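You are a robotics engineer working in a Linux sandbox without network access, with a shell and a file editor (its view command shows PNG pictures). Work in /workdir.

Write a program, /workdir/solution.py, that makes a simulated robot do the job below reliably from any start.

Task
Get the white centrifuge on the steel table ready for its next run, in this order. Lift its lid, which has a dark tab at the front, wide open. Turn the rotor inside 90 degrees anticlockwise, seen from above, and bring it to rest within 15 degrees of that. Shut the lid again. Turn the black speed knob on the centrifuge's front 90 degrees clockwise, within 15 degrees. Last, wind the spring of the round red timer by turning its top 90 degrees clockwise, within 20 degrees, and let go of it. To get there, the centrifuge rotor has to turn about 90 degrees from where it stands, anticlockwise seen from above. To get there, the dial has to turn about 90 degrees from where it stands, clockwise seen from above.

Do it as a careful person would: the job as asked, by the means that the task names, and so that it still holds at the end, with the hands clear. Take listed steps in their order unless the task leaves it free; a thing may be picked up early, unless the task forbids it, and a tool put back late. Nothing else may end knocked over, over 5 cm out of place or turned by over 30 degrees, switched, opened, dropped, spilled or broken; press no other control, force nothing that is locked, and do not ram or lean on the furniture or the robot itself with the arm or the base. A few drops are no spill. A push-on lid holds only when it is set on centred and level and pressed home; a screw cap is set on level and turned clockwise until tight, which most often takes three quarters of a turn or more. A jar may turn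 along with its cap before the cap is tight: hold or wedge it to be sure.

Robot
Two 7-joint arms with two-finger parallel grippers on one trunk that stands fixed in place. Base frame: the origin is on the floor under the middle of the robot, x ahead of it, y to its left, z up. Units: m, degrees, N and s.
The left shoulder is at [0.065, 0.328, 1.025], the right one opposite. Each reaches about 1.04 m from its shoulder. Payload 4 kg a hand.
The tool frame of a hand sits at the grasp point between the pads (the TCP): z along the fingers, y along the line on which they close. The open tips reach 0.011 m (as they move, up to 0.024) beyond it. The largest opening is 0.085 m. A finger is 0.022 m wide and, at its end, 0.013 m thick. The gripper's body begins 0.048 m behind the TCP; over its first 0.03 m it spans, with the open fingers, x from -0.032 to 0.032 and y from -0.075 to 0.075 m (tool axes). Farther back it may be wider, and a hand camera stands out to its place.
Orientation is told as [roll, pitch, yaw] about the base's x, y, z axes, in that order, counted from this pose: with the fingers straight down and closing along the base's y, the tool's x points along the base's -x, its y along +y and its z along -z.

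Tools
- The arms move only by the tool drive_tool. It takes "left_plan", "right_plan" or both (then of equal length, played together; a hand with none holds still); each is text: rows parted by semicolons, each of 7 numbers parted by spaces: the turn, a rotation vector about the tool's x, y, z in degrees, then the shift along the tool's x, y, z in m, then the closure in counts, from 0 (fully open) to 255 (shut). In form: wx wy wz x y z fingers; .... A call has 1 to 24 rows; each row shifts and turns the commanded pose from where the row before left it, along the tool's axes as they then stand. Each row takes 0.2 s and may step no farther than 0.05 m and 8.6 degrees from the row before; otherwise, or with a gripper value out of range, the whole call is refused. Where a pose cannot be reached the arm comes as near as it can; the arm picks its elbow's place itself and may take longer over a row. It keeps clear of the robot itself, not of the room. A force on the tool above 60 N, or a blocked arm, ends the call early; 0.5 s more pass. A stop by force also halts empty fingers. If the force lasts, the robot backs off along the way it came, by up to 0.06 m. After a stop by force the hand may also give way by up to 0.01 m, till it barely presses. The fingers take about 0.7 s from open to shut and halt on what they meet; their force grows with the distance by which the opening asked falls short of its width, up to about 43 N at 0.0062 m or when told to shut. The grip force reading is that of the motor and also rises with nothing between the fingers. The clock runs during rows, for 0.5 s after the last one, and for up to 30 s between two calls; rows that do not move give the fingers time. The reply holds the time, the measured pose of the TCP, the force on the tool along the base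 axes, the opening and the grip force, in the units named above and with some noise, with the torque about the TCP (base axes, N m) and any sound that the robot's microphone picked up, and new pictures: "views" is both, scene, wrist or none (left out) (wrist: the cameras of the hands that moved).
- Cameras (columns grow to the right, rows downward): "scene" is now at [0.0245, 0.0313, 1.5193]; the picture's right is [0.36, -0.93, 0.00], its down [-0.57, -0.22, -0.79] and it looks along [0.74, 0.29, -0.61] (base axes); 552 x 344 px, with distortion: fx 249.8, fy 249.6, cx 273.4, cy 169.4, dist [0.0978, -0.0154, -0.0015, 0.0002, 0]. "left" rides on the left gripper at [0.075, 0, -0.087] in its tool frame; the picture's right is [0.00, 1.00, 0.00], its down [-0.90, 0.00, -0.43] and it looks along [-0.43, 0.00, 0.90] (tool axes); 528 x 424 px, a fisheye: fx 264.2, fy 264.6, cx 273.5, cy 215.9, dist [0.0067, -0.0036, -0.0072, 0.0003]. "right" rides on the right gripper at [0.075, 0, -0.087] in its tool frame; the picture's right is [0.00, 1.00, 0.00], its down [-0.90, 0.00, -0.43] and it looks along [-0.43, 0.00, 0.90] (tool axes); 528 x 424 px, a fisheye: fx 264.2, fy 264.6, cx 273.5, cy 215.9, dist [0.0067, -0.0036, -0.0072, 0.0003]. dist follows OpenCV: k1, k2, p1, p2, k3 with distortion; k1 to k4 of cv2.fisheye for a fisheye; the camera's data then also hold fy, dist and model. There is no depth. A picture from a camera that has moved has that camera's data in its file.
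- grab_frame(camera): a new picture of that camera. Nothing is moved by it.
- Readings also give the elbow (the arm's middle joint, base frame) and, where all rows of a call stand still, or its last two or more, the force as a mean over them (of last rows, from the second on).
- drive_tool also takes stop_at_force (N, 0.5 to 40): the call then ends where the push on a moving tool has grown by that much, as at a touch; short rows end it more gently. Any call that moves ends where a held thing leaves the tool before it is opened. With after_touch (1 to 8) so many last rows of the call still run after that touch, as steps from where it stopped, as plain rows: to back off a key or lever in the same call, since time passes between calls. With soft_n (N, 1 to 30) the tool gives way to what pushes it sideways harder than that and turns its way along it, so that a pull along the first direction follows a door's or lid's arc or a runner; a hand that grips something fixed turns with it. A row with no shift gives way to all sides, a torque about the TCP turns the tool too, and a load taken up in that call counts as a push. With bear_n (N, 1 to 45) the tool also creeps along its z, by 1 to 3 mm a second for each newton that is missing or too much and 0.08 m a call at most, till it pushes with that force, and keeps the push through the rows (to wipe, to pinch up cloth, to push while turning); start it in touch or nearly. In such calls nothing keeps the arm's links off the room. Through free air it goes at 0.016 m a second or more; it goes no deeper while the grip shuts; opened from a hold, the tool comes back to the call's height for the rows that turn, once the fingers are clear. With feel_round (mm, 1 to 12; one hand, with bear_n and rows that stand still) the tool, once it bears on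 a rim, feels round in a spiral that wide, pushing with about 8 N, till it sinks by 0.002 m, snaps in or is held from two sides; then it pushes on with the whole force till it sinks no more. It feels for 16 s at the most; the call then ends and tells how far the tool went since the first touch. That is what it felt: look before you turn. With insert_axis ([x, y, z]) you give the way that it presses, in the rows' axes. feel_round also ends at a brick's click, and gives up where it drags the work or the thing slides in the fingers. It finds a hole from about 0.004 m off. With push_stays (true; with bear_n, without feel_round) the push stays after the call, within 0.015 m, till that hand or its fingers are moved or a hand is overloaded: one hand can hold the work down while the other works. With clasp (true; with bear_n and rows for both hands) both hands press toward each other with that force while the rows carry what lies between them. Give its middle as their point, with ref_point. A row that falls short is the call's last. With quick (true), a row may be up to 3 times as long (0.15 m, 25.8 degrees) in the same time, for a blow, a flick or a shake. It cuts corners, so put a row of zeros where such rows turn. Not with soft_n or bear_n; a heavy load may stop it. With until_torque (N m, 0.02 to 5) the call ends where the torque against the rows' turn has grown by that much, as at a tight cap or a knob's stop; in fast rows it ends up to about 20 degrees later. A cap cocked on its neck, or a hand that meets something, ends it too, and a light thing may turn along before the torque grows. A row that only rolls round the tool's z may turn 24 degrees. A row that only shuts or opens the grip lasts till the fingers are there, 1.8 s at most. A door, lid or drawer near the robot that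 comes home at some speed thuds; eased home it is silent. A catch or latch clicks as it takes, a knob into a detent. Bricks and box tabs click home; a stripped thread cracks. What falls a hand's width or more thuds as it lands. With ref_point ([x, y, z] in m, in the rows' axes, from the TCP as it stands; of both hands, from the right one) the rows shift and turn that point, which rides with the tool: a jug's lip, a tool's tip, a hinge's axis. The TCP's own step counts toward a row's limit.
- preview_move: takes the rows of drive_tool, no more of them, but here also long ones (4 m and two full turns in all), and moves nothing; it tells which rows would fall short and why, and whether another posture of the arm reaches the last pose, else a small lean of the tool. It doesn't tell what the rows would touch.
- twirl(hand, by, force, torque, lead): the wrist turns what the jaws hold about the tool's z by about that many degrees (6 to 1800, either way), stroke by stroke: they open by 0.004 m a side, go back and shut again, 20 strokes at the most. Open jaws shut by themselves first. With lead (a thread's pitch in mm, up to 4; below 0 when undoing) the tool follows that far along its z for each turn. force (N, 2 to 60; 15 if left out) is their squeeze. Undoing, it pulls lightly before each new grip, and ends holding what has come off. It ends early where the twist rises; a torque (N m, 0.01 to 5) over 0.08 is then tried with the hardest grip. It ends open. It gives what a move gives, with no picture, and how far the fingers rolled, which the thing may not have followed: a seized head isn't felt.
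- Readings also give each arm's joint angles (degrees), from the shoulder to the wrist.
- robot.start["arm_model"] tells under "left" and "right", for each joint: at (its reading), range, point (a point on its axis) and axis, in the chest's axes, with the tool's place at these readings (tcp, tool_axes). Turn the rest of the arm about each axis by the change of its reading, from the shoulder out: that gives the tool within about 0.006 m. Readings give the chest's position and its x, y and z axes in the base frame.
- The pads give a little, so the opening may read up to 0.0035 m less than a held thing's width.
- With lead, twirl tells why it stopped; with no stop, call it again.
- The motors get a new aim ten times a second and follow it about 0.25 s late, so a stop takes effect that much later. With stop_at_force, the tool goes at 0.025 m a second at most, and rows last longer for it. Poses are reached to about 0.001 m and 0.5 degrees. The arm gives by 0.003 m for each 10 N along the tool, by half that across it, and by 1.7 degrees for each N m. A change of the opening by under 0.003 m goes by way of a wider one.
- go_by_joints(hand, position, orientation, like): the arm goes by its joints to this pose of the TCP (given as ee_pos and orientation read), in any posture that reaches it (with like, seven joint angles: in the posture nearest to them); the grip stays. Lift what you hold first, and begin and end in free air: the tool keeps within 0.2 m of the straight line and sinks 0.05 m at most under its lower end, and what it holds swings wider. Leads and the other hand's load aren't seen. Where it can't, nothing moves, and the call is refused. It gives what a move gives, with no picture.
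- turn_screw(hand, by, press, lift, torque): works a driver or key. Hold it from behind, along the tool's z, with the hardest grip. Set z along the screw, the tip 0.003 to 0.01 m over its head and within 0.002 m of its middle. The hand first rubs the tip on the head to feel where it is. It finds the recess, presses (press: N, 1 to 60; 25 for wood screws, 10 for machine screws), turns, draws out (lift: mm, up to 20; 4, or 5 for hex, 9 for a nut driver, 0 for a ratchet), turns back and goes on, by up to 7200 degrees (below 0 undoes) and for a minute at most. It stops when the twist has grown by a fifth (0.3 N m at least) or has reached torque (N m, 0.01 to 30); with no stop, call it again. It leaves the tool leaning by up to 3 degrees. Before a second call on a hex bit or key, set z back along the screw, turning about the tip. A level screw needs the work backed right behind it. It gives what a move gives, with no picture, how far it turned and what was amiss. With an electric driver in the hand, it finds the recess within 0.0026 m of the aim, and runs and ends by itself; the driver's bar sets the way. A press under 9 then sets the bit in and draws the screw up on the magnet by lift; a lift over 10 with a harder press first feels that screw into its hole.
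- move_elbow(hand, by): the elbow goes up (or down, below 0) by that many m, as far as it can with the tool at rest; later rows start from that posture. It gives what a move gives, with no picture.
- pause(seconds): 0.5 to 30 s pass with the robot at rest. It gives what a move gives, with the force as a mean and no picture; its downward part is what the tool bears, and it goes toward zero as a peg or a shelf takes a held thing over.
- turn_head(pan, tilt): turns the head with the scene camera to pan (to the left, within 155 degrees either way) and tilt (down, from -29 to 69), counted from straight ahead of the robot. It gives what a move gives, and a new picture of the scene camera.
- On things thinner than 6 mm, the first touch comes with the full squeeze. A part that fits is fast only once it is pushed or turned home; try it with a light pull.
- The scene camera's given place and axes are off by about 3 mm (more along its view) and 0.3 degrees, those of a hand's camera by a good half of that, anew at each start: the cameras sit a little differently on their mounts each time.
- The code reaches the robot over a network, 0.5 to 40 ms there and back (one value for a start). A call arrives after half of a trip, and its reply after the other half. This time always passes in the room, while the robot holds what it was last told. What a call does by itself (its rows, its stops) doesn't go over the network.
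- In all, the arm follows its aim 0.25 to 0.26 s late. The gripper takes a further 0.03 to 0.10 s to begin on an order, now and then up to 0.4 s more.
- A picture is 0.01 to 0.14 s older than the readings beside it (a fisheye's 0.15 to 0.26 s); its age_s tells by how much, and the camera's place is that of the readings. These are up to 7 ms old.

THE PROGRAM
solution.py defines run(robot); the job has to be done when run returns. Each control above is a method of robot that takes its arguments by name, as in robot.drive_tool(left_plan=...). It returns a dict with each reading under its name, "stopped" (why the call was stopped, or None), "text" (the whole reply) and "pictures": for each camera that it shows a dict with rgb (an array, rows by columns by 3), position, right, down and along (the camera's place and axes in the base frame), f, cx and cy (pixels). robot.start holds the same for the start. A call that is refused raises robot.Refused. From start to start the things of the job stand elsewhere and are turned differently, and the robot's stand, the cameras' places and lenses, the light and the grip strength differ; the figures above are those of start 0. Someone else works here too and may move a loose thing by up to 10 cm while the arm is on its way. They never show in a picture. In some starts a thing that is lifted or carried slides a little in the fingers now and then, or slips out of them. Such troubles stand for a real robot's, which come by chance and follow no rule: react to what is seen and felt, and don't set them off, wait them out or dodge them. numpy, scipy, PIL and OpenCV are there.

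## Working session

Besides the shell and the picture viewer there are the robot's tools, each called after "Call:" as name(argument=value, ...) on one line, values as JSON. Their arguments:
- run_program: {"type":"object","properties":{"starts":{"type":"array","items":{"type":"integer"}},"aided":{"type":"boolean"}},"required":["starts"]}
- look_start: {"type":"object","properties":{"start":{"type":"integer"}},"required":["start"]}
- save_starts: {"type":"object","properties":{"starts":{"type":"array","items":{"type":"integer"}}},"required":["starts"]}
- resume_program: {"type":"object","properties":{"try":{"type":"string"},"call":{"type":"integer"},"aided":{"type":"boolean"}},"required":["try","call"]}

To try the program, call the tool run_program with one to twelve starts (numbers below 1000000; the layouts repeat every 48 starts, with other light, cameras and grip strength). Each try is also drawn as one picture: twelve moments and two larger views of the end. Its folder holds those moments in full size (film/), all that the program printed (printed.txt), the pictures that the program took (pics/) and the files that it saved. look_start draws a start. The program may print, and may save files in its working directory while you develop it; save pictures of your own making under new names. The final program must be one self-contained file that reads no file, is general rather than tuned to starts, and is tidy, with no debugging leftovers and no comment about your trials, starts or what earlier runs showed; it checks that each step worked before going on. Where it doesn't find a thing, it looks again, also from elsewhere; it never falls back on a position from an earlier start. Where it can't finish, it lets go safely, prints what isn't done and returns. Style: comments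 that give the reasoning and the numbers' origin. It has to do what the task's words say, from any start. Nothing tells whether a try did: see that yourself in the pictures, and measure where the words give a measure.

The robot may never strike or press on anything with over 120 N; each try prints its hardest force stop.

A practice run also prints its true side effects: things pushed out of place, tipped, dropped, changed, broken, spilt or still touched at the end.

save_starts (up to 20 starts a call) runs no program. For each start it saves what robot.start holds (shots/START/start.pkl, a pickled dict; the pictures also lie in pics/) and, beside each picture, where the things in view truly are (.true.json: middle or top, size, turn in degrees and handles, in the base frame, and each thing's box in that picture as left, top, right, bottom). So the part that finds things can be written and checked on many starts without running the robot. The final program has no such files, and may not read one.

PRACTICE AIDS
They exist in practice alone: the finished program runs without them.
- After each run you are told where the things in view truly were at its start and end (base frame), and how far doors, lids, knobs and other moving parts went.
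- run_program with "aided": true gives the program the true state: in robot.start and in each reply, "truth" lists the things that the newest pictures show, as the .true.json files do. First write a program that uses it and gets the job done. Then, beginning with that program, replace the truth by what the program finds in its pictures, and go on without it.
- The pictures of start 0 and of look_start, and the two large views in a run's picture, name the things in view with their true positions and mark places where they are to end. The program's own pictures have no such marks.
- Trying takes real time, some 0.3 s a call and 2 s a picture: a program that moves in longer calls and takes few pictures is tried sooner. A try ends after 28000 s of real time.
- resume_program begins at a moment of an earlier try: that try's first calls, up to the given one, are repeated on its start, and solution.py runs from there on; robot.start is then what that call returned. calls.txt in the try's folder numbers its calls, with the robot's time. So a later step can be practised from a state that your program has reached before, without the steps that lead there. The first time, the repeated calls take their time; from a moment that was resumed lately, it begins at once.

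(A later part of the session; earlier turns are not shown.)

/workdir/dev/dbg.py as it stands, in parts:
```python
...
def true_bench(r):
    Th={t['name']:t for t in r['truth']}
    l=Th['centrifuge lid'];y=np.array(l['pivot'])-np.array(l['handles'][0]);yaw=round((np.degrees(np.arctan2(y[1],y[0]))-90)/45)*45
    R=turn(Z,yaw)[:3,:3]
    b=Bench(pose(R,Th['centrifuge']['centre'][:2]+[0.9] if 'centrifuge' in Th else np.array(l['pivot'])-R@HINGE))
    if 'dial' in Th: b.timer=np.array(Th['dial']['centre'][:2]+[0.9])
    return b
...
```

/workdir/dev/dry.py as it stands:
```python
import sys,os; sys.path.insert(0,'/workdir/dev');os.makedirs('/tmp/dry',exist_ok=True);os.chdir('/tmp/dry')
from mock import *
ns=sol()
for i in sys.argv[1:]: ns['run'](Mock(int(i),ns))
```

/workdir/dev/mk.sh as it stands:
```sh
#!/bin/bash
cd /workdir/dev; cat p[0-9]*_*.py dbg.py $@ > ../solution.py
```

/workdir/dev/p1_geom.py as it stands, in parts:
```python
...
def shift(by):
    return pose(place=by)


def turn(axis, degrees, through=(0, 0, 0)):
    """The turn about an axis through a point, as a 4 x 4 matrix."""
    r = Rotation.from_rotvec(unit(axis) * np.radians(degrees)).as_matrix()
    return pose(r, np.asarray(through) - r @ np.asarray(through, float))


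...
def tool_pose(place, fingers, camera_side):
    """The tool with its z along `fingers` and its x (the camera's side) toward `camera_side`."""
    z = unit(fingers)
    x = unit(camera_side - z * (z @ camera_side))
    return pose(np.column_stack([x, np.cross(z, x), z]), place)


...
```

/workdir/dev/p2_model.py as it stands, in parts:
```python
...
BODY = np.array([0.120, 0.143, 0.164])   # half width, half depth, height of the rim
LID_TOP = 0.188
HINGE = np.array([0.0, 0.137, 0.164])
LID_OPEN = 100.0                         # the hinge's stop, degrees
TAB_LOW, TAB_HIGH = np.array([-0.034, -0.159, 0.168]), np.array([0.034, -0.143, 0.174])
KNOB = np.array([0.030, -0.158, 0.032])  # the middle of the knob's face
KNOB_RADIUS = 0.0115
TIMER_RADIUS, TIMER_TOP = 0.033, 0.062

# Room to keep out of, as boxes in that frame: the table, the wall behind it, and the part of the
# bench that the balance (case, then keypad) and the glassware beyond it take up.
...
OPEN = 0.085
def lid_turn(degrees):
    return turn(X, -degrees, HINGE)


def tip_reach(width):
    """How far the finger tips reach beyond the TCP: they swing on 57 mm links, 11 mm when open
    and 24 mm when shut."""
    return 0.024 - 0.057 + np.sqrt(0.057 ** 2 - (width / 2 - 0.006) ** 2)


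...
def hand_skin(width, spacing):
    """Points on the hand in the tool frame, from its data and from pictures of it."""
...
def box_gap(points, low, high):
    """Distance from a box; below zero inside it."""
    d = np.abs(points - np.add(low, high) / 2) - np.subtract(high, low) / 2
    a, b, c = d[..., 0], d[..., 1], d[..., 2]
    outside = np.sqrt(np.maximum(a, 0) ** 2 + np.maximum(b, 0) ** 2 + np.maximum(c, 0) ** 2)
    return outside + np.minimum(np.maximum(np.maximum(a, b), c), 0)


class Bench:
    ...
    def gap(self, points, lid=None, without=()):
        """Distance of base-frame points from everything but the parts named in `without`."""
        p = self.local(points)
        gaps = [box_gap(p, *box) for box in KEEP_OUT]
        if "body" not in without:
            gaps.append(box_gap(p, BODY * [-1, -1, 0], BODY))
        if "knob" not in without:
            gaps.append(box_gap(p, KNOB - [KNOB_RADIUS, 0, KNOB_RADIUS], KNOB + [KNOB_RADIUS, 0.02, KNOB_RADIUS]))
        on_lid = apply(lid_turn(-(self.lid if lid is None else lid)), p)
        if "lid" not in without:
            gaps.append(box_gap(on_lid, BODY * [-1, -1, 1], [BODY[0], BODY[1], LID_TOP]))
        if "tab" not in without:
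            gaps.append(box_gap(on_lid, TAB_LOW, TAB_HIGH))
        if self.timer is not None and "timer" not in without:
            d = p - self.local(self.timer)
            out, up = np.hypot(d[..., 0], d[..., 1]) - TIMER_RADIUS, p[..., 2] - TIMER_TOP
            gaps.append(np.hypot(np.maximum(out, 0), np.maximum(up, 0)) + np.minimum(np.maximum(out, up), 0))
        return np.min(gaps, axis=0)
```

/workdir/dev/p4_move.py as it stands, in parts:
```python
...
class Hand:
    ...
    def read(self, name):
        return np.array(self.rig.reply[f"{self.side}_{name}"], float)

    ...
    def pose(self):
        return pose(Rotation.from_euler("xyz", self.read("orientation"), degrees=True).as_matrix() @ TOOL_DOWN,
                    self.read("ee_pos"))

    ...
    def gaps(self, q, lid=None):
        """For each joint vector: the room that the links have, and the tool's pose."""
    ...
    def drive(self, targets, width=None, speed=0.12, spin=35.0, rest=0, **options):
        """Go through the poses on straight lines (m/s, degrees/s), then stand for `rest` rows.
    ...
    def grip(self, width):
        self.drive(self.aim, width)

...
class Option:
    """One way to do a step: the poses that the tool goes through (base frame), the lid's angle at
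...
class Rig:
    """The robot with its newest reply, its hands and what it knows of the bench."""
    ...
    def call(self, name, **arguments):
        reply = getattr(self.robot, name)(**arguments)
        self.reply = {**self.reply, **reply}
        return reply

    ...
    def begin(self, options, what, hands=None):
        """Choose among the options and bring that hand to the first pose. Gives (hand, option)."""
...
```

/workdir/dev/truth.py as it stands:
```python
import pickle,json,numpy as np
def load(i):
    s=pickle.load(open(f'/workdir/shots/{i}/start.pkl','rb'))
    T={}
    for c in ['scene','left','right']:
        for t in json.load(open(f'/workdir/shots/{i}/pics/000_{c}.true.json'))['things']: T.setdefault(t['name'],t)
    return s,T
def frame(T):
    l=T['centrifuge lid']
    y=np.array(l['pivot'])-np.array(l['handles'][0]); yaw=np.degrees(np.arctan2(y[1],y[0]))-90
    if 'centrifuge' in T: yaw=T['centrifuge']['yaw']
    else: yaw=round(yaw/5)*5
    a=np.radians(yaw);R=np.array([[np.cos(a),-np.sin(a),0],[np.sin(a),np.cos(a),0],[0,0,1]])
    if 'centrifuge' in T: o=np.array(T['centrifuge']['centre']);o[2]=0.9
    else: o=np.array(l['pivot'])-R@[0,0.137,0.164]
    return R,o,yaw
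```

View /tmp/m.png

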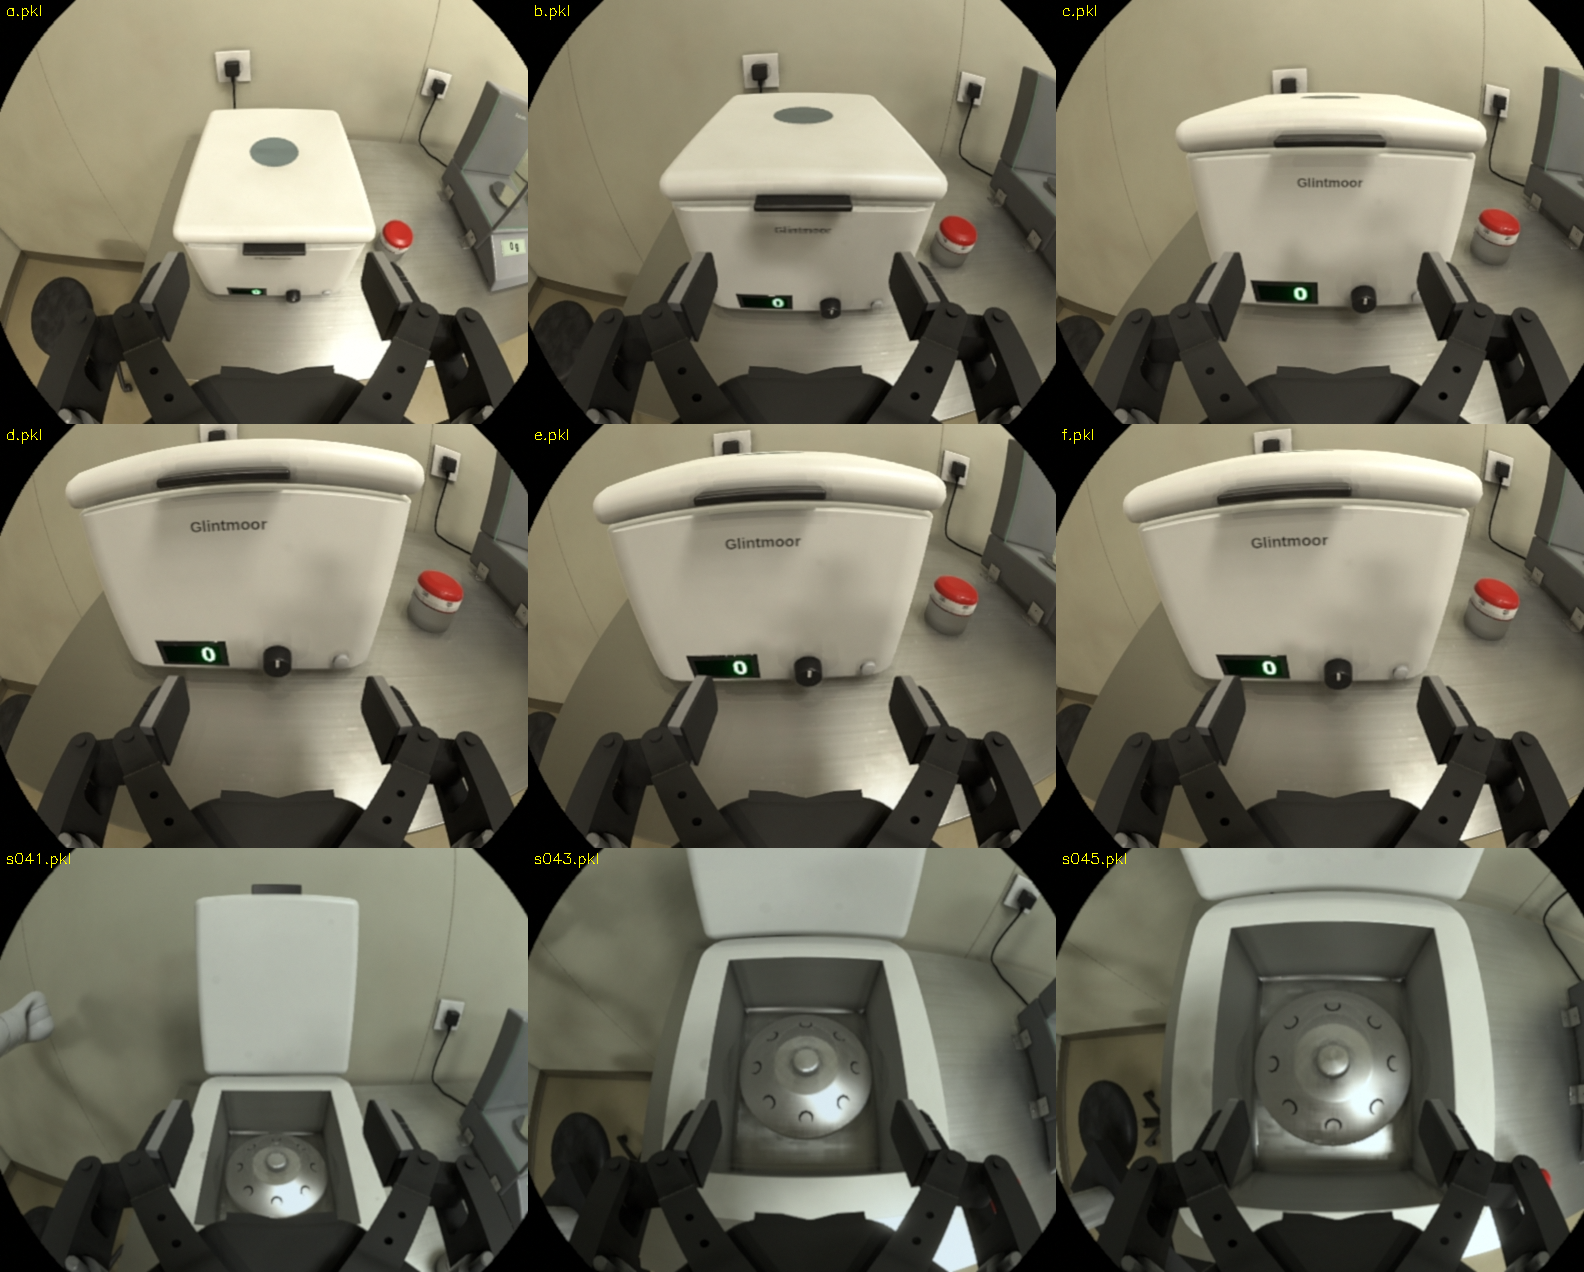

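```bash
cd /workdir/dev; python3 - <<'E'
import re
s=open('p2_model.py').read()
s=s.replace("LID_TOP = 0.188","LID_TOP = 0.190")
s=s.replace("np.array([-0.034, -0.159, 0.168])","np.array([-0.034, -0.157, 0.168])")
s=s.replace("KNOB_RADIUS = 0.0115\n","KNOB_RADIUS = 0.0115\nWELL = np.array([0.083, 0.105])         # half width and half depth of the rotor's well\nROTOR_TOP, NUT_TOP, NUT_RADIUS = 0.120, 0.132, 0.012\n")
s=s.replace("""            gaps.append(box_gap(p, BODY * [-1, -1, 0], BODY))
""","""            well = box_gap(p, [*-WELL, ROTOR_TOP], [*WELL, 1.0])
            gaps.append(np.maximum(box_gap(p, BODY * [-1, -1, 0], BODY), -well))
        if "nut" not in without:
            gaps.append(box_gap(p, [-NUT_RADIUS, -NUT_RADIUS, 0], [NUT_RADIUS, NUT_RADIUS, NUT_TOP]))
""")
s+='''
    def hand_room(self, poses, width, lid=None, without=()):
        """The least gap of the hand at these poses. The finger tips are meant to come close to
        things, so they are let off by up to 15 mm."""
        skin, poses = hand_skin(width, 0.014), np.array(poses)
        let_off = np.interp(tip_reach(width) - skin[:, 2], [0.015, 0.045], [0.015, 0.0])
        return (self.gap(skin @ poses[:, :3, :3].transpose(0, 2, 1) + poses[:, None, :3, 3], lid, without)
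                + let_off).min()
'''
open('p2_model.py','w').write(s)
E
cat > e5.py <<'E'
TAB_WIDTH=0.068
def tab_pose(lid,pitch):
    b=np.radians(pitch+lid)
    fingers=np.array([0,np.cos(b),np.sin(b)])
    off=0.002+0.011*abs(np.sin(b))+0.010*max(0,-np.cos(b))
    tip=np.array([0,TAB_HIGH[1]-off,0.171+np.interp(pitch+lid,[-45,0,45,90,120],[-0.003,0.0005,0.0035,0.003,0.005])])
    return lid_turn(lid)@tool_pose(tip-tip_reach(TAB_WIDTH)*fingers,fingers,np.cross(X,fingers))
def back(m,d): return m@shift([0,0,-d])
def lid_options(C,lids):
    out=[]
    for a0,a1 in itertools.product((-15,-25,-35,-45),(-10,0,10,20)):
        way=[C@tab_pose(l,np.interp(l,[0,40,100],[a0,(a0+a1)/2,a1])) for l in lids]
        out.append(Option([back(way[0],0.06)]+way+[back(way[-1],0.06)],0.03*abs(a0+15)+0.02*abs(a1),[lids[0]]+list(lids)+[lids[-1]],arc=way,a=(a0,a1)))
    return out
def grasp(frame,radius,tilt,lean,side):
    t=np.radians(tilt);fingers=-np.array([np.sin(t),0,np.cos(t)]);low=np.array([np.cos(t),0,-np.sin(t)])
    corner=np.array([0.004+0.006*np.cos(2*t) if tilt<45 else 0.004+0.009*np.cos(2*t),0,0.003])
    return frame@turn(Z,lean)@tool_pose(corner-0.011*low-tip_reach(2*radius)*fingers,fingers,side*low)
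def turn_options(b,frame,radius,by,tilts,leans,name,width):
    out=[]
    for tilt,lean,side in itertools.product(tilts,leans,(1,-1)):
        way=[grasp(frame,radius,tilt,lean+a,side) for a in np.linspace(-by/2,by/2,int(abs(by)/10)+2)]
        poses=[back(way[0],0.06)]+way+[back(way[-1],0.06)]
        room=b.hand_room(poses,width,without=(name,))
        if room>0.004: out.append(Option(poses,100*max(0,0.02-room)+0.01*tilt,arc=way,a=(tilt,lean,side,round(room*1e3))))
    return out
def run(robot):
    rig=Rig(robot);b=rig.bench=true_bench(robot.start);C=b.frame
    snap=lambda:rig.call('grab_frame',camera=H.side)
    H,o=rig.begin(lid_options(C,np.linspace(0,98,15)),'lid');print(H.side,o.a)
    H.drive(o.way[0],rest=1);snap()
    H.drive(o.arc[0],speed=0.06);H.grip(0.0655);snap()
    for i in range(1,15,2): H.drive(o.arc[i:i+2],speed=0.1)
    snap();H.grip(OPEN);H.drive(o.way[-1]);snap();b.lid=100
    # rotor
    F=C@shift([0,0,ROTOR_TOP])
    H,o=rig.begin(turn_options(b,F,NUT_RADIUS,90,(0,15,25,35),range(0,360,30),'nut',0.045),'rotor');print(H.side,o.a)
    H.grip(0.045);snap()
    H.drive(o.arc[0],speed=0.06);H.grip(0.020);snap()
    H.drive(o.arc[1:],spin=30,rest=2);snap();H.grip(0.045);snap();H.drive(o.way[-1]);snap();rig.call('pause',seconds=3);snap()
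    H.grip(OPEN)
    H,o=rig.begin(lid_options(C,np.linspace(100,1.5,15)),'lid');print(H.side,o.a)
    H.drive(o.way[0],rest=1);snap()
    H.drive(o.arc[0],speed=0.06);H.grip(0.0655);snap()
    for i in range(1,15,2): H.drive(o.arc[i:i+2],speed=0.1)
    snap()
    H.drive(shift([0,0,-0.016])@H.aim,speed=0.01,stop_at_force=4);snap()
    H.grip(OPEN);H.drive(back(H.aim,0.06));snap();b.lid=0
    # knob
    F=C@pose(np.column_stack([Z,-X,-Y]),[KNOB[0],-BODY[1],KNOB[2]])
    for k in range(2):
        H,o=rig.begin(turn_options(b,F,KNOB_RADIUS,-45,(45,52,58,64),range(-30,31,15),'knob',0.04),'knob');print(H.side,o.a)
        H.grip(0.04);snap()
        H.drive(o.arc[0],speed=0.06);H.grip(0.020);snap()
        H.drive(o.arc[1:],spin=30,rest=2);snap();H.grip(0.04);H.drive(o.way[-1]);snap()
    H.grip(OPEN)
    F=shift(b.timer+[0,0,0.038])
    H,o=rig.begin(turn_options(b,F,0.031,-90,(0,15,30),range(0,360,30),'timer',OPEN),'timer');print(H.side,o.a)
    H.drive(o.way[0],rest=1);snap()
    H.drive(o.arc[0],speed=0.06);H.grip(0.058);snap()
    for i in range(1,len(o.arc),3): H.drive(o.arc[i:i+3],spin=30,rest=2);snap()
    H.grip(OPEN);snap();H.drive(o.way[-1]);snap();rig.call('pause',seconds=10);snap()
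E
./mk.sh e5.py; time python3 dry.py 1 4 2 3 | grep -v '^#'
```

```text
left (-45, 10)
left (25, 210, -1, 9)
left (-45, 10)
left (52, 15, -1, 11)
left (58, 15, -1, 14)Traceback (most recent call last):
  File "/workdir/dev/dry.py", line 4, in <module>
    for i in sys.argv[1:]: ns['run'](Mock(int(i),ns))
                           ~~~~~~~~~^^^^^^^^^^^^^^^^^
  File "/workdir/solution.py", line 552, in run
    H,o=rig.begin(turn_options(b,F,0.031,-90,(0,15,30),range(0,360,30),'timer',OPEN),'timer');print(H.side,o.a)
        ~~~~~~~~~^^^^^^^^^^^^^^^^^^^^^^^^^^^^^^^^^^^^^^^^^^^^^^^^^^^^^^^^^^^^^^^^^^^^^^^^^^^^
  File "/workdir/solution.py", line 459, in begin
    raise Trouble(f"no arm has a clear way to {what}")
sol.Trouble: no arm has a clear way to timer

real	0m6.814s
user	0m6.769s
sys	0m0.114s
```

```bash
cd /workdir/dev; for i in 2 4 10 3 0; do echo == $i; python3 dry.py $i 2>&1 | grep -v '^#' | grep -v '^  '; done; python3 - <<'E'
from truth import *
np.set_printoptions(precision=3,suppress=True)
for i in range(36):
    s,T=load(i);R,o,yaw=frame(T)
    t=T.get('dial') or T.get('lab timer')
    tp=R.T@(np.array(t['centre'])-o) if t else None
    print(i,yaw,o[:2],'L',(R.T@(np.array([0.065,0.328,1.025])-o))[:2],'R',(R.T@(np.array([0.065,-0.328,1.025])-o))[:2],'timer',None if t is None else (tp[:2],np.array(t['centre'][:2])), s['head pan, tilt'])
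E
```

```text
== 2
left (-45, 10)
left (25, 210, -1, 9)
left (-45, 10)
Traceback (most recent call last):
sol.Trouble: no arm has a clear way to knob
== 4
right (-45, 0)
right (0, 180, 1, 18)
right (-45, 0)
Traceback (most recent call last):
sol.Trouble: no arm has a clear way to knob
== 10
left (-45, 0)
left (15, 240, -1, 13)
left (-45, 0)
left (58, -15, -1, 14)
left (58, -15, -1, 14)
right (0, 120, -1, 31)
== 3
left (-45, 10)
left (25, 210, -1, 9)
left (-45, 10)
left (52, 15, -1, 11)
left (58, 15, -1, 14)
Traceback (most recent call last):
sol.Trouble: no arm has a clear way to timer
== 0
left (-45, 0)
left (15, 210, -1, 13)
left (-45, 0)
Traceback (most recent call last):
sol.Trouble: no arm has a clear way to knob
0 -45.0 [0.673 0.178] L [-0.536 -0.324] R [-0.072 -0.788] timer (array([ 0.082, -0.225]), array([ 0.572, -0.039])) [21.2, 37.8]
1 -45.0 [0.709 0.143] L [-0.586 -0.325] R [-0.122 -0.788] timer (array([ 0.281, -0.168]), array([ 0.789, -0.175])) [-0.1, 37.3]
2 -45.0 [0.709 0.143] L [-0.586 -0.325] R [-0.122 -0.788] timer (array([-0.096, -0.229]), array([0.479, 0.049])) [9.7, 33.7]
3 -45.0 [0.709 0.143] L [-0.586 -0.325] R [-0.122 -0.788] timer (array([ 0.544, -0.218]), array([ 0.939, -0.396])) [5.1, 27.0]
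4 -90.0 [ 0.552 -0.35 ] L [-0.678 -0.487] R [-0.022 -0.487] timer (array([-0.03 , -0.214]), array([ 0.338, -0.32 ])) [-23.2, 38.2]
5 -45 [0.708 0.072] L [-0.636 -0.274] R [-0.172 -0.738] timer (array([ 0.333, -0.127]), array([ 0.854, -0.253])) [-4.1, 31.9]
6 -45.0 [0.638 0.143] L [-0.536 -0.274] R [-0.072 -0.738] timer (array([ 0.4  , -0.188]), array([ 0.788, -0.273])) [-1.4, 30.3]
7 -90.0 [ 0.602 -0.4  ] L [-0.728 -0.537] R [-0.072 -0.537] timer (array([ 0.256, -0.023]), array([ 0.579, -0.656])) [-26.8, 30.4]
8 -45.0 [0.744 0.178] L [-0.586 -0.374] R [-0.122 -0.838] timer (array([ 0.213, -0.152]), array([ 0.787, -0.08 ])) [-3.5, 32.3]
9 -90.0 [ 0.652 -0.4  ] L [-0.728 -0.587] R [-0.072 -0.587] timer None [-24.6, 29.0]
10 -90.0 [0.602 0.1  ] L [-0.228 -0.537] R [ 0.428 -0.537] timer (array([ 0.227, -0.049]), array([ 0.553, -0.127])) [10.9, 35.1]
11 -90.0 [ 0.602 -0.4  ] L [-0.728 -0.537] R [-0.072 -0.537] timer (array([ 0.317, -0.174]), array([ 0.428, -0.717])) [-47.2, 39.0]
12 -45.0 [0.709 0.143] L [-0.586 -0.325] R [-0.122 -0.788] timer (array([ 0.148, -0.225]), array([ 0.655, -0.121])) [-4.9, 26.4]
13 -45.0 [0.744 0.178] L [-0.586 -0.374] R [-0.122 -0.838] timer (array([ 0.261, -0.2  ]), array([ 0.787, -0.148])) [0.2, 32.0]
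14 -90.0 [ 0.652 -0.4  ] L [-0.728 -0.587] R [-0.072 -0.587] timer (array([ 0.256, -0.002]), array([ 0.65 , -0.656])) [-27.0, 34.3]
15 -45.0 [0.709 0.143] L [-0.586 -0.325] R [-0.122 -0.788] timer (array([ 0.322, -0.194]), array([ 0.799, -0.222])) [-0.6, 27.7]
16 -90.0 [ 0.602 -0.4  ] L [-0.728 -0.537] R [-0.072 -0.537] timer (array([0.256, 0.001]), array([ 0.603, -0.656])) [-26.1, 28.0]
17 -90.0 [0.652 0.15 ] L [-0.178 -0.587] R [ 0.478 -0.587] timer (array([0.246, 0.014]), array([ 0.666, -0.096])) [9.9, 39.3]
18 -45.0 [0.673 0.107] L [-0.586 -0.274] R [-0.122 -0.738] timer (array([ 0.383, -0.129]), array([ 0.853, -0.255])) [8.5, 32.7]
19 0.0 [0.45  0.602] L [-0.385 -0.274] R [-0.385 -0.93 ] timer (array([ 0.234, -0.243]), array([0.684, 0.359])) [36.4, 33.5]
20 -45.0 [0.638 0.214] L [-0.486 -0.325] R [-0.022 -0.788] timer (array([ 0.297, -0.223]), array([ 0.69 , -0.154])) [19.8, 36.6]
21 -45.0 [0.709 0.143] L [-0.586 -0.325] R [-0.122 -0.788] timer (array([ 0.397, -0.151]), array([ 0.883, -0.245])) [1.5, 26.3]
22 -90.0 [0.602 0.   ] L [-0.328 -0.537] R [ 0.328 -0.537] timer (array([ 0.178, -0.193]), array([ 0.409, -0.178])) [-9.7, 44.2]
23 -45.0 [0.638 0.143] L [-0.536 -0.274] R [-0.072 -0.738] timer (array([ 0.331, -0.072]), array([ 0.821, -0.142])) [21.2, 34.9]
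24 -45.0 [0.638 0.143] L [-0.536 -0.274] R [-0.072 -0.738] timer (array([ 0.19 , -0.253]), array([ 0.593, -0.17 ])) [6.6, 30.9]
25 -90 [ 0.552 -0.4  ] L [-0.728 -0.487] R [-0.072 -0.487] timer (array([ 0.266, -0.039]), array([ 0.513, -0.666])) [-26.9, 41.0]
26 -45 [0.708 0.072] L [-0.636 -0.274] R [-0.172 -0.738] timer (array([ 0.195, -0.226]), array([ 0.686, -0.226])) [-11.3, 29.1]
27 -90.0 [0.652 0.15 ] L [-0.178 -0.587] R [ 0.478 -0.587] timer (array([0.258, 0.147]), array([ 0.799, -0.108])) [1.8, 38.4]
28 -45.0 [0.744 0.178] L [-0.586 -0.374] R [-0.122 -0.838] timer (array([ 0.252, -0.216]), array([ 0.769, -0.153])) [1.6, 29.3]
29 -90.0 [0.702 0.1  ] L [-0.228 -0.637] R [ 0.428 -0.637] timer (array([0.21 , 0.153]), array([ 0.855, -0.11 ])) [14.9, 34.8]
30 -90.0 [0.602 0.3  ] L [-0.028 -0.537] R [ 0.628 -0.537] timer (array([0.188, 0.038]), array([0.64 , 0.112])) [13.6, 39.4]
31 -45.0 [0.638 0.143] L [-0.536 -0.274] R [-0.072 -0.738] timer (array([ 0.268, -0.233]), array([ 0.663, -0.211])) [14.2, 34.7]
32 -45.0 [0.567 0.284] L [-0.386 -0.324] R [ 0.078 -0.788] timer (array([ 0.509, -0.232]), array([ 0.763, -0.24 ])) [14.8, 35.6]
33 -90.0 [ 0.652 -0.4  ] L [-0.728 -0.587] R [-0.072 -0.587] timer (array([ 0.271, -0.002]), array([ 0.65 , -0.671])) [-40.0, 32.6]
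34 -45.0 [0.744 0.178] L [-0.586 -0.374] R [-0.122 -0.838] timer (array([ 0.339, -0.161]), array([ 0.87 , -0.175])) [4.3, 30.6]
35 -45.0 [0.709 0.143] L [-0.586 -0.325] R [-0.122 -0.788] timer (array([ 0.325, -0.22 ]), array([ 0.783, -0.242])) [12.7, 29.6]
```

Call:
run_program(starts=[10], aided=true)

```text
start 10: the program ran to its end; ended at 152 s after 117 calls; force stops 0; side effects: none; picture: runs/015_start10/film.png
truly, at the start (base frame, m): centrifuge lid middle [0.599, 0.1, 1.076], turned to -0.0 degrees (shut 0.0, open 100.0); centrifuge speed knob middle [0.451, 0.07, 0.932], turned to 0.0 degrees (shut 0.0, open 270.0); dial middle [0.553, -0.127, 0.948], turned to 0.0 degrees (shut 0.0, open 355.0); lab balance tare button middle [0.501, -0.51, 0.961], slid to -0.0 (shut 0.0, open 0.002); balance pan middle [0.621, -0.45, 0.993], turned -90.0 degrees; lab balance side door middle [0.62, -0.551, 1.092], slid to 0.0 (shut 0.0, open 0.108); bottle cap middle [0.4, -0.67, 1.069], turned -90.0 degrees; lab timer middle [0.553, -0.127, 0.917], turned 145.0 degrees; centrifuge middle [0.602, 0.1, 0.98], turned -90.0 degrees; waste bottle middle [0.4, -0.67, 0.988], turned -90.0 degrees; centrifuge power button middle [0.457, 0.016, 0.926], slid to -0.0 (shut 0.0, open 0.002)
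truly, at the end (base frame, m): centrifuge lid middle [0.599, 0.099, 1.076], turned to -0.0 degrees (shut 0.0, open 100.0); centrifuge speed knob middle [0.45, 0.069, 0.932], turned to 89.7 degrees (shut 0.0, open 270.0); dial middle [0.552, -0.128, 0.948], turned to 36.6 degrees (shut 0.0, open 355.0); centrifuge power button middle [0.456, 0.015, 0.926], slid to -0.0 (shut 0.0, open 0.002); lab timer middle [0.552, -0.128, 0.917], turned 92.0 degrees; centrifuge middle [0.602, 0.099, 0.98], turned -90.0 degrees; balance pan middle [0.621, -0.45, 0.993], turned -90.0 degrees; lab balance tare button middle [0.501, -0.51, 0.961], slid to -0.0 (shut 0.0, open 0.002); lab balance cord middle [0.876, -0.376, 0.944]; lab balance side door middle [0.62, -0.551, 1.092], slid to 0.0 (shut 0.0, open 0.108); lab balance plug middle [0.938, -0.35, 1.1], turned -90.0 degrees; centrifuge cord middle [0.87, 0.174, 0.943]
truly, parts that move: centrifuge lid turns from 0 (shut) to 100 (open) degrees: -0 at the start, -0 to 100 on the way, -0 at the end; centrifuge speed knob turns from 0 (shut) to 270 (open) degrees: 0 at the start, 0 to 89.7 on the way, 89.7 at the end; dial turns from 0 (shut) to 355 (open) degrees: 0 at the start, 0 to 37.9 on the way, 36.6 at the end; lab balance tare button slides from 0 (shut) to 2 (open) mm: -0 at the start, -0 to -0 on the way, -0 at the end; lab balance side door slides from 0 (shut) to 108 (open) mm: 0 at the start, 0 to 0 on the way, 0 at the end; centrifuge power button slides from 0 (shut) to 2 (open) mm: -0 at the start, -0 to -0 on the way, -0 at the end; centrifuge rotor turns from 0 (shut) to 180 (open) degrees: -0 at the start, -0 to 89.4 on the way, 89.4 at the end
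.0, 'knob': 89.7, 'dial': 0.0, 'timer': ([0.553, -0.127], 145.0, 0)}
#101 dr r t130 [227.4 -48.2  58.2] F [-0.9  0.5  0. ] M [ 0.02 -0.02  0.01] w85.2 g0 [-5, 46, -55, 74, 37, 79, -64]  {'lid': -0.0, 'knob': 89.7, 'dial': 0.0, 'timer': ([0.553, -0.127], 145.0, 0)}
#102 dr r t131 [226.8 -48.1  59.3] F [ 0.7 -0.4  2.9] M [0.02 0.01 0.02] w62.2 g12 [-5, 45, -55, 73, 37, 80, -64]  {'lid': -0.0, 'knob': 89.7, 'dial': 0.1, 'timer': ([0.553, -0.127], 145.0, 0)}
#103 snap right {'lid': -0.0, 'knob': 89.7, 'dial': 0.1, 'timer': ([0.553, -0.127], 145.0, 0)}
#104 dr r t134 [228.3 -47.8  59.4] F [-0.3  0.2  0.7] M [ 0.01 -0.02 -0.01] w62.2 g13 [-3, 43, -49, 73, 32, 77, -87]  {'lid': -0.0, 'knob': 89.7, 'dial': 14.9, 'timer': ([0.554, -0.128], 133.0, 0)}
#105 snap right {'lid': -0.0, 'knob': 89.7, 'dial': 14.9, 'timer': ([0.554, -0.128], 133.0, 0)}
#106 dr r t136 [227.9 -48.9  59.4] F [ 1.7  0.9 -0.5] M [0.01 0.03 0.  ] w62.2 g13 [0, 41, -43, 74, 27, 76, -111]  {'lid': -0.0, 'knob': 89.7, 'dial': 25.7, 'timer': ([0.553, -0.127], 117.0, 0)}
#107 snap right {'lid': -0.0, 'knob': 89.7, 'dial': 25.7, 'timer': ([0.553, -0.127], 117.0, 0)}
#108 dr r t138 [227.5 -49.8  59.2] F [-0.4  0.4 -0.3] M [ 0.03 -0.01 -0.03] w62.2 g13 [2, 39, -37, 74, 23, 74, -135]  {'lid': -0.0, 'knob': 89.7, 'dial': 34.5, 'timer': ([0.552, -0.127], 99.0, 0)}
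#109 snap right {'lid': -0.0, 'knob': 89.7, 'dial': 34.5, 'timer': ([0.552, -0.127], 99.0, 0)}
#110 dr r t139 [227.9 -49.9  59.3] F [1.  0.6 0.1] M [-0.08  0.01 -0.01] w62.2 g13 [4, 38, -34, 74, 21, 74, -143]  {'lid': -0.0, 'knob': 89.7, 'dial': 37.9, 'timer': ([0.552, -0.128], 92.0, 0)}
#111 snap right {'lid': -0.0, 'knob': 89.7, 'dial': 37.9, 'timer': ([0.552, -0.128], 92.0, 0)}
#112 dr r t140 [227.9 -49.9  59.3] F [0.9 1.2 0.3] M [-0.01  0.    0.  ] w84.8 g0 [4, 38, -34, 74, 21, 74, -143]  {'lid': -0.0, 'knob': 89.7, 'dial': 37.7, 'timer': ([0.552, -0.128], 92.0, 0)}
#113 snap right {'lid': -0.0, 'knob': 89.7, 'dial': 37.7, 'timer': ([0.552, -0.128], 92.0, 0)}
#114 dr r t141 [228.7 -49.4 120. ] F [-1.2  0.6 -0.7] M [ 0.01 -0.02  0.  ] w84.8 g0 [4, 36, -35, 67, 20, 83, -142]  {'lid': -0.0, 'knob': 89.7, 'dial': 37.6, 'timer': ([0.552, -0.128], 92.0, 0)}
#115 snap right {'lid': -0.0, 'knob': 89.7, 'dial': 37.6, 'timer': ([0.552, -0.128], 92.0, 0)}
#116 pause {'seconds': 10} {'lid': -0.0, 'knob': 89.7, 'dial': 36.6, 'timer': ([0.552, -0.128], 92.0, 0)}
#117 snap right {'lid': -0.0, 'knob': 89.7, 'dial': 36.6, 'timer': ([0.552, -0.128], 92.0, 0)}
```

```bash
cd /workdir/runs/015_start10; grep -v snap printed.txt | sed -e "s/'timer'.*//" -e 's/\[[-0-9, ]*\] *\(dq[0-9]*\)\? *{/\1 {/' | cut -c1-190 | head -100
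```

```text
#1 go l t4 [-219.9 -283.7  208. ] F [-0.9 -0.3  0.5] M [-0.02 -0.02 -0.05] w85.2 g0 dq8 {'lid': -0.0, 'knob': 0.0, 'dial': 0.0, 
#2 go l t6 [-176.3 -237.5  204.9] F [-0.1  0.1 -0.1] M [ 0.01 -0.02 -0.01] w85.2 g0 dq2 {'lid': -0.0, 'knob': 0.0, 'dial': 0.0, 
#3 go l t8 [  -0.2 -207.1  222.5] F [0.4 0.6 0. ] M [ 0.    0.01 -0.01] w85.2 g0 dq3 {'lid': -0.0, 'knob': 0.0, 'dial': 0.0, 
#4 dr l t9 [   0.1 -207.2  222.2] F [-1.1 -0.1  0.2] M [-0.01 -0.02  0.01] w85.2 g0  {'lid': -0.0, 'knob': 0.0, 'dial': 0.0, 
left (-45, 0)
#5 dr l t10 [   0.1 -207.2  222.2] F [ 0.4  0.1 -1.1] M [0.   0.01 0.03] w85.2 g0  {'lid': -0.0, 'knob': 0.0, 'dial': 0.0, 
#7 dr l t11 [  -0.2 -164.4  179.5] F [-0.5 -0.6  0.3] M [-0.04  0.01  0.03] w85.2 g0  {'lid': -0.0, 'knob': 0.0, 'dial': 0.0, 
#8 dr l t13 [  -0.1 -164.4  179.3] F [-1.4 -0.7  0.3] M [ 0.02 -0.29 -0.3 ] w69.9 g17  {'lid': -0.0, 'knob': 0.0, 'dial': 0.0, 
#10 dr l t14 [  -0.1 -154.1  249.4] F [-2.  -5.8 -0.8] M [-0.12 -0.05  0.1 ] w69.9 g17  {'lid': 14.3, 'knob': 0.0, 'dial': 0.0, 
#11 dr l t15 [  -0.1 -125.3  313.2] F [-1.7 -7.8  2.8] M [-0.02 -0.06  0.12] w69.9 g17  {'lid': 28.5, 'knob': 0.0, 'dial': 0.0, 
#12 dr l t17 [ -0.  -83.7 367.2] F [-1.4 -1.4 -0.2] M [-0.06 -0.09  0.05] w69.9 g16  {'lid': 42.5, 'knob': 0.0, 'dial': 0.0, 
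#13 dr l t18 [ -0.1 -30.1 412.3] F [ 0.8  1.  -5.7] M [-0.28  0.16  0.03] w69.9 g17  {'lid': 56.9, 'knob': 0.0, 'dial': 0.0, 
#14 dr l t19 [  0.2  32.5 443. ] F [ 4.8  0.9 -5. ] M [-0.11 -0.01  0.48] w69.9 g17  {'lid': 70.9, 'knob': 0.0, 'dial': 0.0, 
#15 dr l t21 [  0.2 101.2 456.2] F [ 1.4  1.3 -7.2] M [-0.14 -0.03  0.02] w69.9 g17  {'lid': 84.8, 'knob': 0.0, 'dial': 0.0, 
#16 dr l t22 [  0.  172.2 452.4] F [ 0.8 -1.  -4.8] M [-0.07 -0.02 -0.36] w69.9 g16  {'lid': 99.0, 'knob': 0.0, 'dial': 0.0, 
#18 dr l t24 [  0.  172.2 452.6] F [0.1 0.4 0.6] M [ 0.02 -0.    0.  ] w84.8 g0  {'lid': 100.0, 'knob': 0.0, 'dial': 0.0, 
#19 dr l t25 [ -0.8 112.  455.1] F [-0.3  0.   0. ] M [-0.01 -0.03 -0.01] w84.8 g0  {'lid': 100.0, 'knob': 0.0, 'dial': 0.0, 
#21 go l t28 [-51.9 128.5 381.2] F [-0.7 -0.3  0.5] M [-0.02  0.    0.  ] w84.8 g0 dq3 {'lid': 100.0, 'knob': 0.0, 'dial': 0.0, 
#22 go l t30 [-78.7 117.1 314.7] F [-0.3 -0.1  0.3] M [ 0.01  0.02 -0.03] w84.8 g0 dq4 {'lid': 100.0, 'knob': 0.0, 'dial': 0.0, 
#23 go l t33 [-73.4  62.7 223.1] F [ 0.9 -0.1  0.2] M [ 0.    0.03 -0.01] w84.8 g0 dq2 {'lid': 100.0, 'knob': 0.0, 'dial': 0.0, 
#24 go l t35 [-19.6  -5.5 206.8] F [-0.5  0.7 -0.3] M [ 0.01 -0.02 -0.02] w84.8 g0 dq2 {'lid': 100.0, 'knob': 0.0, 'dial': 0.0, 
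#25 dr l t36 [-19.6  -5.5 207. ] F [ 0.8 -0.7 -0.5] M [0.   0.01 0.  ] w84.8 g0  {'lid': 100.0, 'knob': 0.0, 'dial': 0.0, 
left (15, 240, -1, 13)
#26 dr l t37 [-19.6  -5.5 207. ] F [ 0.2 -0.6 -0.1] M [0.02 0.01 0.04] w44.8 g0  {'lid': 100.0, 'knob': 0.0, 'dial': 0.0, 
#28 dr l t39 [ -5.1  -0.6 148.6] F [ 0.2 -0.1  0.2] M [-0.02  0.   -0.02] w44.8 g0  {'lid': 100.0, 'rotor': -0.0, 'knob': 0.0, 'dial': 0.0, 
#29 dr l t40 [ -5.1  -1.3 148.7] F [-0.3 -0.3  0.3] M [-0.01 -0.01 -0.01] w23.2 g13  {'lid': 100.0, 'rotor': -0.0, 'knob': 0.0, 'dial': 0.0, 
#31 dr l t45 [  1.6  -5.5 149.4] F [1.8 1.3 2.1] M [ 0.01 -0.02 -0.01] w22.8 g12  {'lid': 100.0, 'rotor': 89.4, 'knob': 0.0, 'dial': 0.0, 
#33 dr l t46 [  1.5  -5.6 148.3] F [-0.  -0.7 -0.7] M [-0.   -0.01  0.01] w44.8 g0  {'lid': 100.0, 'rotor': 89.4, 'knob': 0.0, 'dial': 0.0, 
#35 dr l t47 [  6.4 -21.6 207.1] F [ 0.3 -0.1  0.4] M [-0.02  0.02  0.02] w44.8 g0  {'lid': 100.0, 'rotor': 89.4, 'knob': 0.0, 'dial': 0.0, 
#37 pause {'seconds': 3} {'lid': 100.0, 'rotor': 89.4, 'knob': 0.0, 'dial': 0.0, 
#39 dr l t52 [  6.5 -21.2 206.6] F [-0.2 -0.4  0.2] M [0.01 0.01 0.  ] w84.7 g0  {'lid': 100.0, 'rotor': 89.4, 'knob': 0.0, 'dial': 0.0, 
#40 go l t56 [-85.3  84.9 300.1] F [-0.2 -0.1  0.6] M [-0.   -0.01  0.01] w84.7 g0 dq2 {'lid': 100.0, 'rotor': 89.4, 'knob': 0.0, 'dial': 0.0, 
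#41 go l t58 [-75.5 123.5 437.5] F [ 0.   0.8 -0.2] M [-0.02  0.    0.01] w84.7 g0 dq1 {'lid': 100.0, 'rotor': 89.4, 'knob': 0.0, 'dial': 0.0, 
#42 go l t60 [  0.3 121.8 451.6] F [ 0.1 -0.3 -0.4] M [ 0.03 -0.    0.04] w84.7 g0 dq0 {'lid': 100.0, 'rotor': 89.4, 'knob': 0.0, 'dial': 0.0, 
#43 dr l t60 [  0.  121.9 452. ] F [-0.9  0.4 -0.2] M [ 0.02 -0.01  0.02] w84.7 g0  {'lid': 100.0, 'rotor': 89.4, 'knob': 0.0, 'dial': 0.0, 
left (-45, 0)
#44 dr l t61 [  0.1 122.  451.8] F [-0.3  0.6  0.3] M [-0.   -0.01  0.01] w84.7 g0  {'lid': 100.0, 'rotor': 89.4, 'knob': 0.0, 'dial': 0.0, 
#46 dr l t63 [ -0.7 181.5 452.5] F [ 0.6 -0.  -0.1] M [ 0.02 -0.04 -0.03] w84.7 g0  {'lid': 100.0, 'knob': 0.0, 'dial': 0.0, 
#47 dr l t64 [  0.  181.8 453.9] F [-0.8 -0.8  1.6] M [-0.04  0.13  0.13] w70.1 g17  {'lid': 100.0, 'knob': 0.0, 'dial': 0.0, 
#49 dr l t65 [  0.4 110.3 460. ] F [0.7 0.4 4.6] M [ 0.14 -0.03  0.24] w70.1 g16  {'lid': 85.7, 'knob': 0.0, 'dial': 0.0, 
#50 dr l t66 [  0.4  39.7 448.2] F [-1.8 -1.9  1.5] M [ 0.07 -0.05 -0.02] w70.1 g16  {'lid': 71.2, 'knob': 0.0, 'dial': 0.0, 
#51 dr l t68 [  0.6 -25.3 419.2] F [-2.9 -1.1  1.3] M [0.02 0.07 0.1 ] w70.1 g16  {'lid': 56.8, 'knob': 0.0, 'dial': 0.0, 
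#52 dr l t69 [  0.6 -80.8 374.2] F [-0.5 -3.1  0.8] M [0.   0.07 0.21] w70.1 g17  {'lid': 42.1, 'knob': 0.0, 'dial': 0.0, 
#53 dr l t70 [   0.7 -121.3  318.2] F [-1.5 -4.1  1. ] M [ 0.01 -0.06 -0.1 ] w70.1 g16  {'lid': 27.8, 'knob': 0.0, 'dial': 0.0, 
#54 dr l t72 [   0.8 -149.   254.6] F [ 2.9  5.3 -2.6] M [ 0.17 -0.09 -0.41] w70.1 g16  {'lid': 13.6, 'knob': 0.0, 'dial': 0.0, 
#55 dr l t73 [   0.8 -162.9  188.8] F [3.  8.5 1. ] M [ 0.13 -0.28 -0.23] w70.1 g19 [27, 1, -29, 116, 54, 48, -89]  heard: thud {'lid': -0.0, 'knob': 0.0, 'dial': 0.0, 
#57 dr l t74 [   0.8 -163.2  188.8] F [1.2 2.1 2.3] M [0.04 0.09 0.22] w70.1 g18 [27, 0, -29, 117, 55, 48, -89]  stopped in row 3 (left hand): the force on the tool changed by as much as was
#59 dr l t76 [   0.7 -163.2  188.7] F [1.1 0.2 0.1] M [ 0.01  0.02 -0.02] w85.1 g0  {'lid': -0.0, 'knob': 0.0, 'dial': 0.0, 
#60 dr l t77 [  -0.1 -207.3  231. ] F [ 0.   0.8 -0.4] M [-0.02  0.    0.02] w85.1 g0  {'lid': -0.0, 'knob': 0.0, 'dial': 0.0, 
#62 go l t80 [  26.8 -219.3  191.8] F [-0.6 -0.6  0.2] M [ 0.01 -0.02  0.01] w85.1 g0 dq1 {'lid': -0.0, 'knob': 0.0, 'dial': 0.0, 
#63 go l t82 [  51.5 -234.9  154.8] F [0.5 0.2 0.5] M [-0.01  0.   -0.02] w85.1 g0 dq4 {'lid': -0.0, 'knob': 0.0, 'dial': 0.0, 
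#64 go l t84 [  55.7 -236.5  140.5] F [-0.6 -0.2 -0.5] M [-0.01  0.01 -0.01] w85.1 g0 dq7 {'lid': -0.0, 'knob': 0.0, 'dial': 0.0, 
#65 go l t86 [  45.2 -222.2  125.2] F [-0.7 -0.9  0.2] M [0.   0.03 0.  ] w85.1 g0 dq5 {'lid': -0.0, 'knob': 0.0, 'dial': 0.0, 
#66 go l t89 [  33.4 -210.1  110.3] F [0.8 0.6 0.3] M [0.01 0.02 0.03] w85.1 g0 dq2 {'lid': -0.0, 'knob': 0.0, 'dial': 0.0, 
#67 go l t91 [  21.5 -199.6   96.9] F [ 0.3 -0.   0.2] M [-0.05  0.04  0.01] w85.1 g0 dq7 {'lid': -0.0, 'knob': 0.0, 'dial': 0.0, 
#68 dr l t92 [  21.6 -199.5   96.9] F [-0.3  0.   0. ] M [-0.01 -0.04 -0.04] w85.1 g0  {'lid': -0.0, 'knob': 0.0, 'dial': 0.0, 
left (58, -15, -1, 14)
#69 dr l t93 [  21.6 -199.5   96.9] F [-1.   0.8 -0.1] M [-0.01 -0.01  0.  ] w39.9 g0  {'lid': -0.0, 'knob': 0.0, 'dial': 0.0, 
#71 dr l t94 [  27.9 -169.3   46.7] F [ 1.1 -0.8 -0.3] M [-0.03  0.02  0.03] w39.9 g0  {'lid': -0.0, 'knob': 0.0, 'dial': 0.0, 
#72 dr l t96 [  28.6 -169.3   47.4] F [ 2.8  1.5 -0.5] M [-0.05 -0.07  0.01] w22.8 g10  {'lid': -0.0, 'knob': 0.0, 'dial': 0.0, 
#74 dr l t99 [  40.4 -169.6   44.6] F [ 4.4 -2.2  0.4] M [ 0.04 -0.06 -0.02] w22.8 g10  {'lid': -0.0, 'knob': 44.3, 'dial': 0.0, 
#76 dr l t100 [  40.4 -169.6   44.7] F [ 0.8 -0.6 -1. ] M [-0.01  0.03  0.01] w39.6 g0  {'lid': -0.0, 'knob': 44.3, 'dial': 0.0, 
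#77 dr l t101 [  68.7 -200.3   83. ] F [ 0.5  0.4 -0.7] M [ 0.    0.03 -0.03] w39.6 g0  {'lid': -0.0, 'knob': 44.3, 'dial': 0.0, 
#79 go l t104 [  40.1 -193.    79.1] F [-0.2  0.5 -0.2] M [-0.03  0.    0.02] w39.6 g0 dq0 {'lid': -0.0, 'knob': 44.3, 'dial': 0.0, 
#80 go l t106 [  21.4 -204.6   93.4] F [0.1 1.1 0.5] M [-0.01 -0.01 -0.01] w39.6 g0 dq1 {'lid': -0.0, 'knob': 44.3, 'dial': 0.0, 
#81 go l t107 [  21.5 -199.7   96.7] F [ 0.8  0.1 -0.5] M [0.02 0.03 0.02] w39.6 g0 dq1 {'lid': -0.0, 'knob': 44.3, 'dial': 0.0, 
#82 dr l t107 [  21.6 -200.    96.8] F [-0.4 -0.4  0. ] M [ 0.01 -0.01 -0.02] w39.6 g0  {'lid': -0.0, 'knob': 44.3, 'dial': 0.0, 
left (58, -15, -1, 14)
#83 dr l t108 [  21.6 -200.    96.7] F [-0.4  0.6 -0.5] M [0. 0. 0.] w39.6 g0  {'lid': -0.0, 'knob': 44.3, 'dial': 0.0, 
#85 dr l t110 [  28.3 -168.    45.6] F [-0.4  0.9 -0.2] M [-0.01 -0.03 -0.03] w39.6 g0  {'lid': -0.0, 'knob': 44.3, 'dial': 0.0, 
#86 dr l t111 [  28.9 -168.3   45.8] F [2.5 0.9 0. ] M [-0.05 -0.03  0.  ] w23.2 g13  {'lid': -0.0, 'knob': 44.3, 'dial': 0.0, 
#88 dr l t114 [  39.5 -168.7   43.5] F [ 3.5  1.5 -0.7] M [ 0.01 -0.05 -0.03] w23.2 g13  {'lid': -0.0, 'knob': 89.2, 'dial': 0.0, 
#90 dr l t115 [  38.3 -168.6   43.6] F [-0.3  0.3  0.5] M [-0.04  0.01 -0.01] w40.0 g0  {'lid': -0.0, 'knob': 89.7, 'dial': 0.0, 
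#91 dr l t116 [  70.2 -200.3   83.7] F [0.2 0.2 0.8] M [-0.01  0.01  0.  ] w40.0 g0  {'lid': -0.0, 'knob': 89.7, 'dial': 0.0, 
#93 dr l t118 [  69.8 -200.5   83.3] F [-0.3  0.4  0.4] M [ 0.02 -0.    0.03] w85.2 g0  {'lid': -0.0, 'knob': 89.7, 'dial': 0.0, 
#94 go r t121 [ 417.9 -219.9  287.8] F [0.3 0.4 0.5] M [-0.02  0.04  0.02] w85.2 g0 dq3 {'lid': -0.0, 'knob': 89.7, 'dial': 0.0, 
#95 go r t123 [ 392.7 -166.4  301.7] F [-0.7 -0.5 -0.4] M [ 0.06 -0.01  0.  ] w85.2 g0 dq2 {'lid': -0.0, 'knob': 89.7, 'dial': 0.0, 
#96 go r t125 [310.6 -90.5 261. ] F [ 0.3 -0.2 -0.3] M [ 0.01 -0.02  0.02] w85.2 g0 dq3 {'lid': -0.0, 'knob': 89.7, 'dial': 0.0, 
#97 go r t127 [226.6 -47.9 118.9] F [-0.1  0.1  0. ] M [0.02 0.01 0.01] w85.2 g0 dq2 {'lid': -0.0, 'knob': 89.7, 'dial': 0.0, 
#98 dr r t128 [226.9 -48.  119.3] F [ 0.3 -1.  -0.5] M [-0.01  0.04 -0.01] w85.2 g0  {'lid': -0.0, 'knob': 89.7, 'dial': 0.0, 
right (0, 120, -1, 31)
#99 dr r t128 [226.9 -48.  119.2] F [-0.1  0.3  0.5] M [ 0.04 -0.   -0.01] w85.2 g0  {'lid': -0.0, 'knob': 89.7, 'dial': 0.0, 
#101 dr r t130 [227.4 -48.2  58.2] F [-0.9  0.5  0. ] M [ 0.02 -0.02  0.01] w85.2 g0  {'lid': -0.0, 'knob': 89.7, 'dial': 0.0, 
#102 dr r t131 [226.8 -48.1  59.3] F [ 0.7 -0.4  2.9] M [0.02 0.01 0.02] w62.2 g12  {'lid': -0.0, 'knob': 89.7, 'dial': 0.1, 
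#104 dr r t134 [228.3 -47.8  59.4] F [-0.3  0.2  0.7] M [ 0.01 -0.02 -0.01] w62.2 g13  {'lid': -0.0, 'knob': 89.7, 'dial': 14.9, 
#106 dr r t136 [227.9 -48.9  59.4] F [ 1.7  0.9 -0.5] M [0.01 0.03 0.  ] w62.2 g13  {'lid': -0.0, 'knob': 89.7, 'dial': 25.7, 
#108 dr r t138 [227.5 -49.8  59.2] F [-0.4  0.4 -0.3] M [ 0.03 -0.01 -0.03] w62.2 g13  {'lid': -0.0, 'knob': 89.7, 'dial': 34.5, 
#110 dr r t139 [227.9 -49.9  59.3] F [1.  0.6 0.1] M [-0.08  0.01 -0.01] w62.2 g13  {'lid': -0.0, 'knob': 89.7, 'dial': 37.9, 
#112 dr r t140 [227.9 -49.9  59.3] F [0.9 1.2 0.3] M [-0.01  0.    0.  ] w84.8 g0  {'lid': -0.0, 'knob': 89.7, 'dial': 37.7, 
#114 dr r t141 [228.7 -49.4 120. ] F [-1.2  0.6 -0.7] M [ 0.01 -0.02  0.  ] w84.8 g0  {'lid': -0.0, 'knob': 89.7, 'dial': 37.6, 
#116 pause {'seconds': 10} {'lid': -0.0, 'knob': 89.7, 'dial': 36.6, 
```

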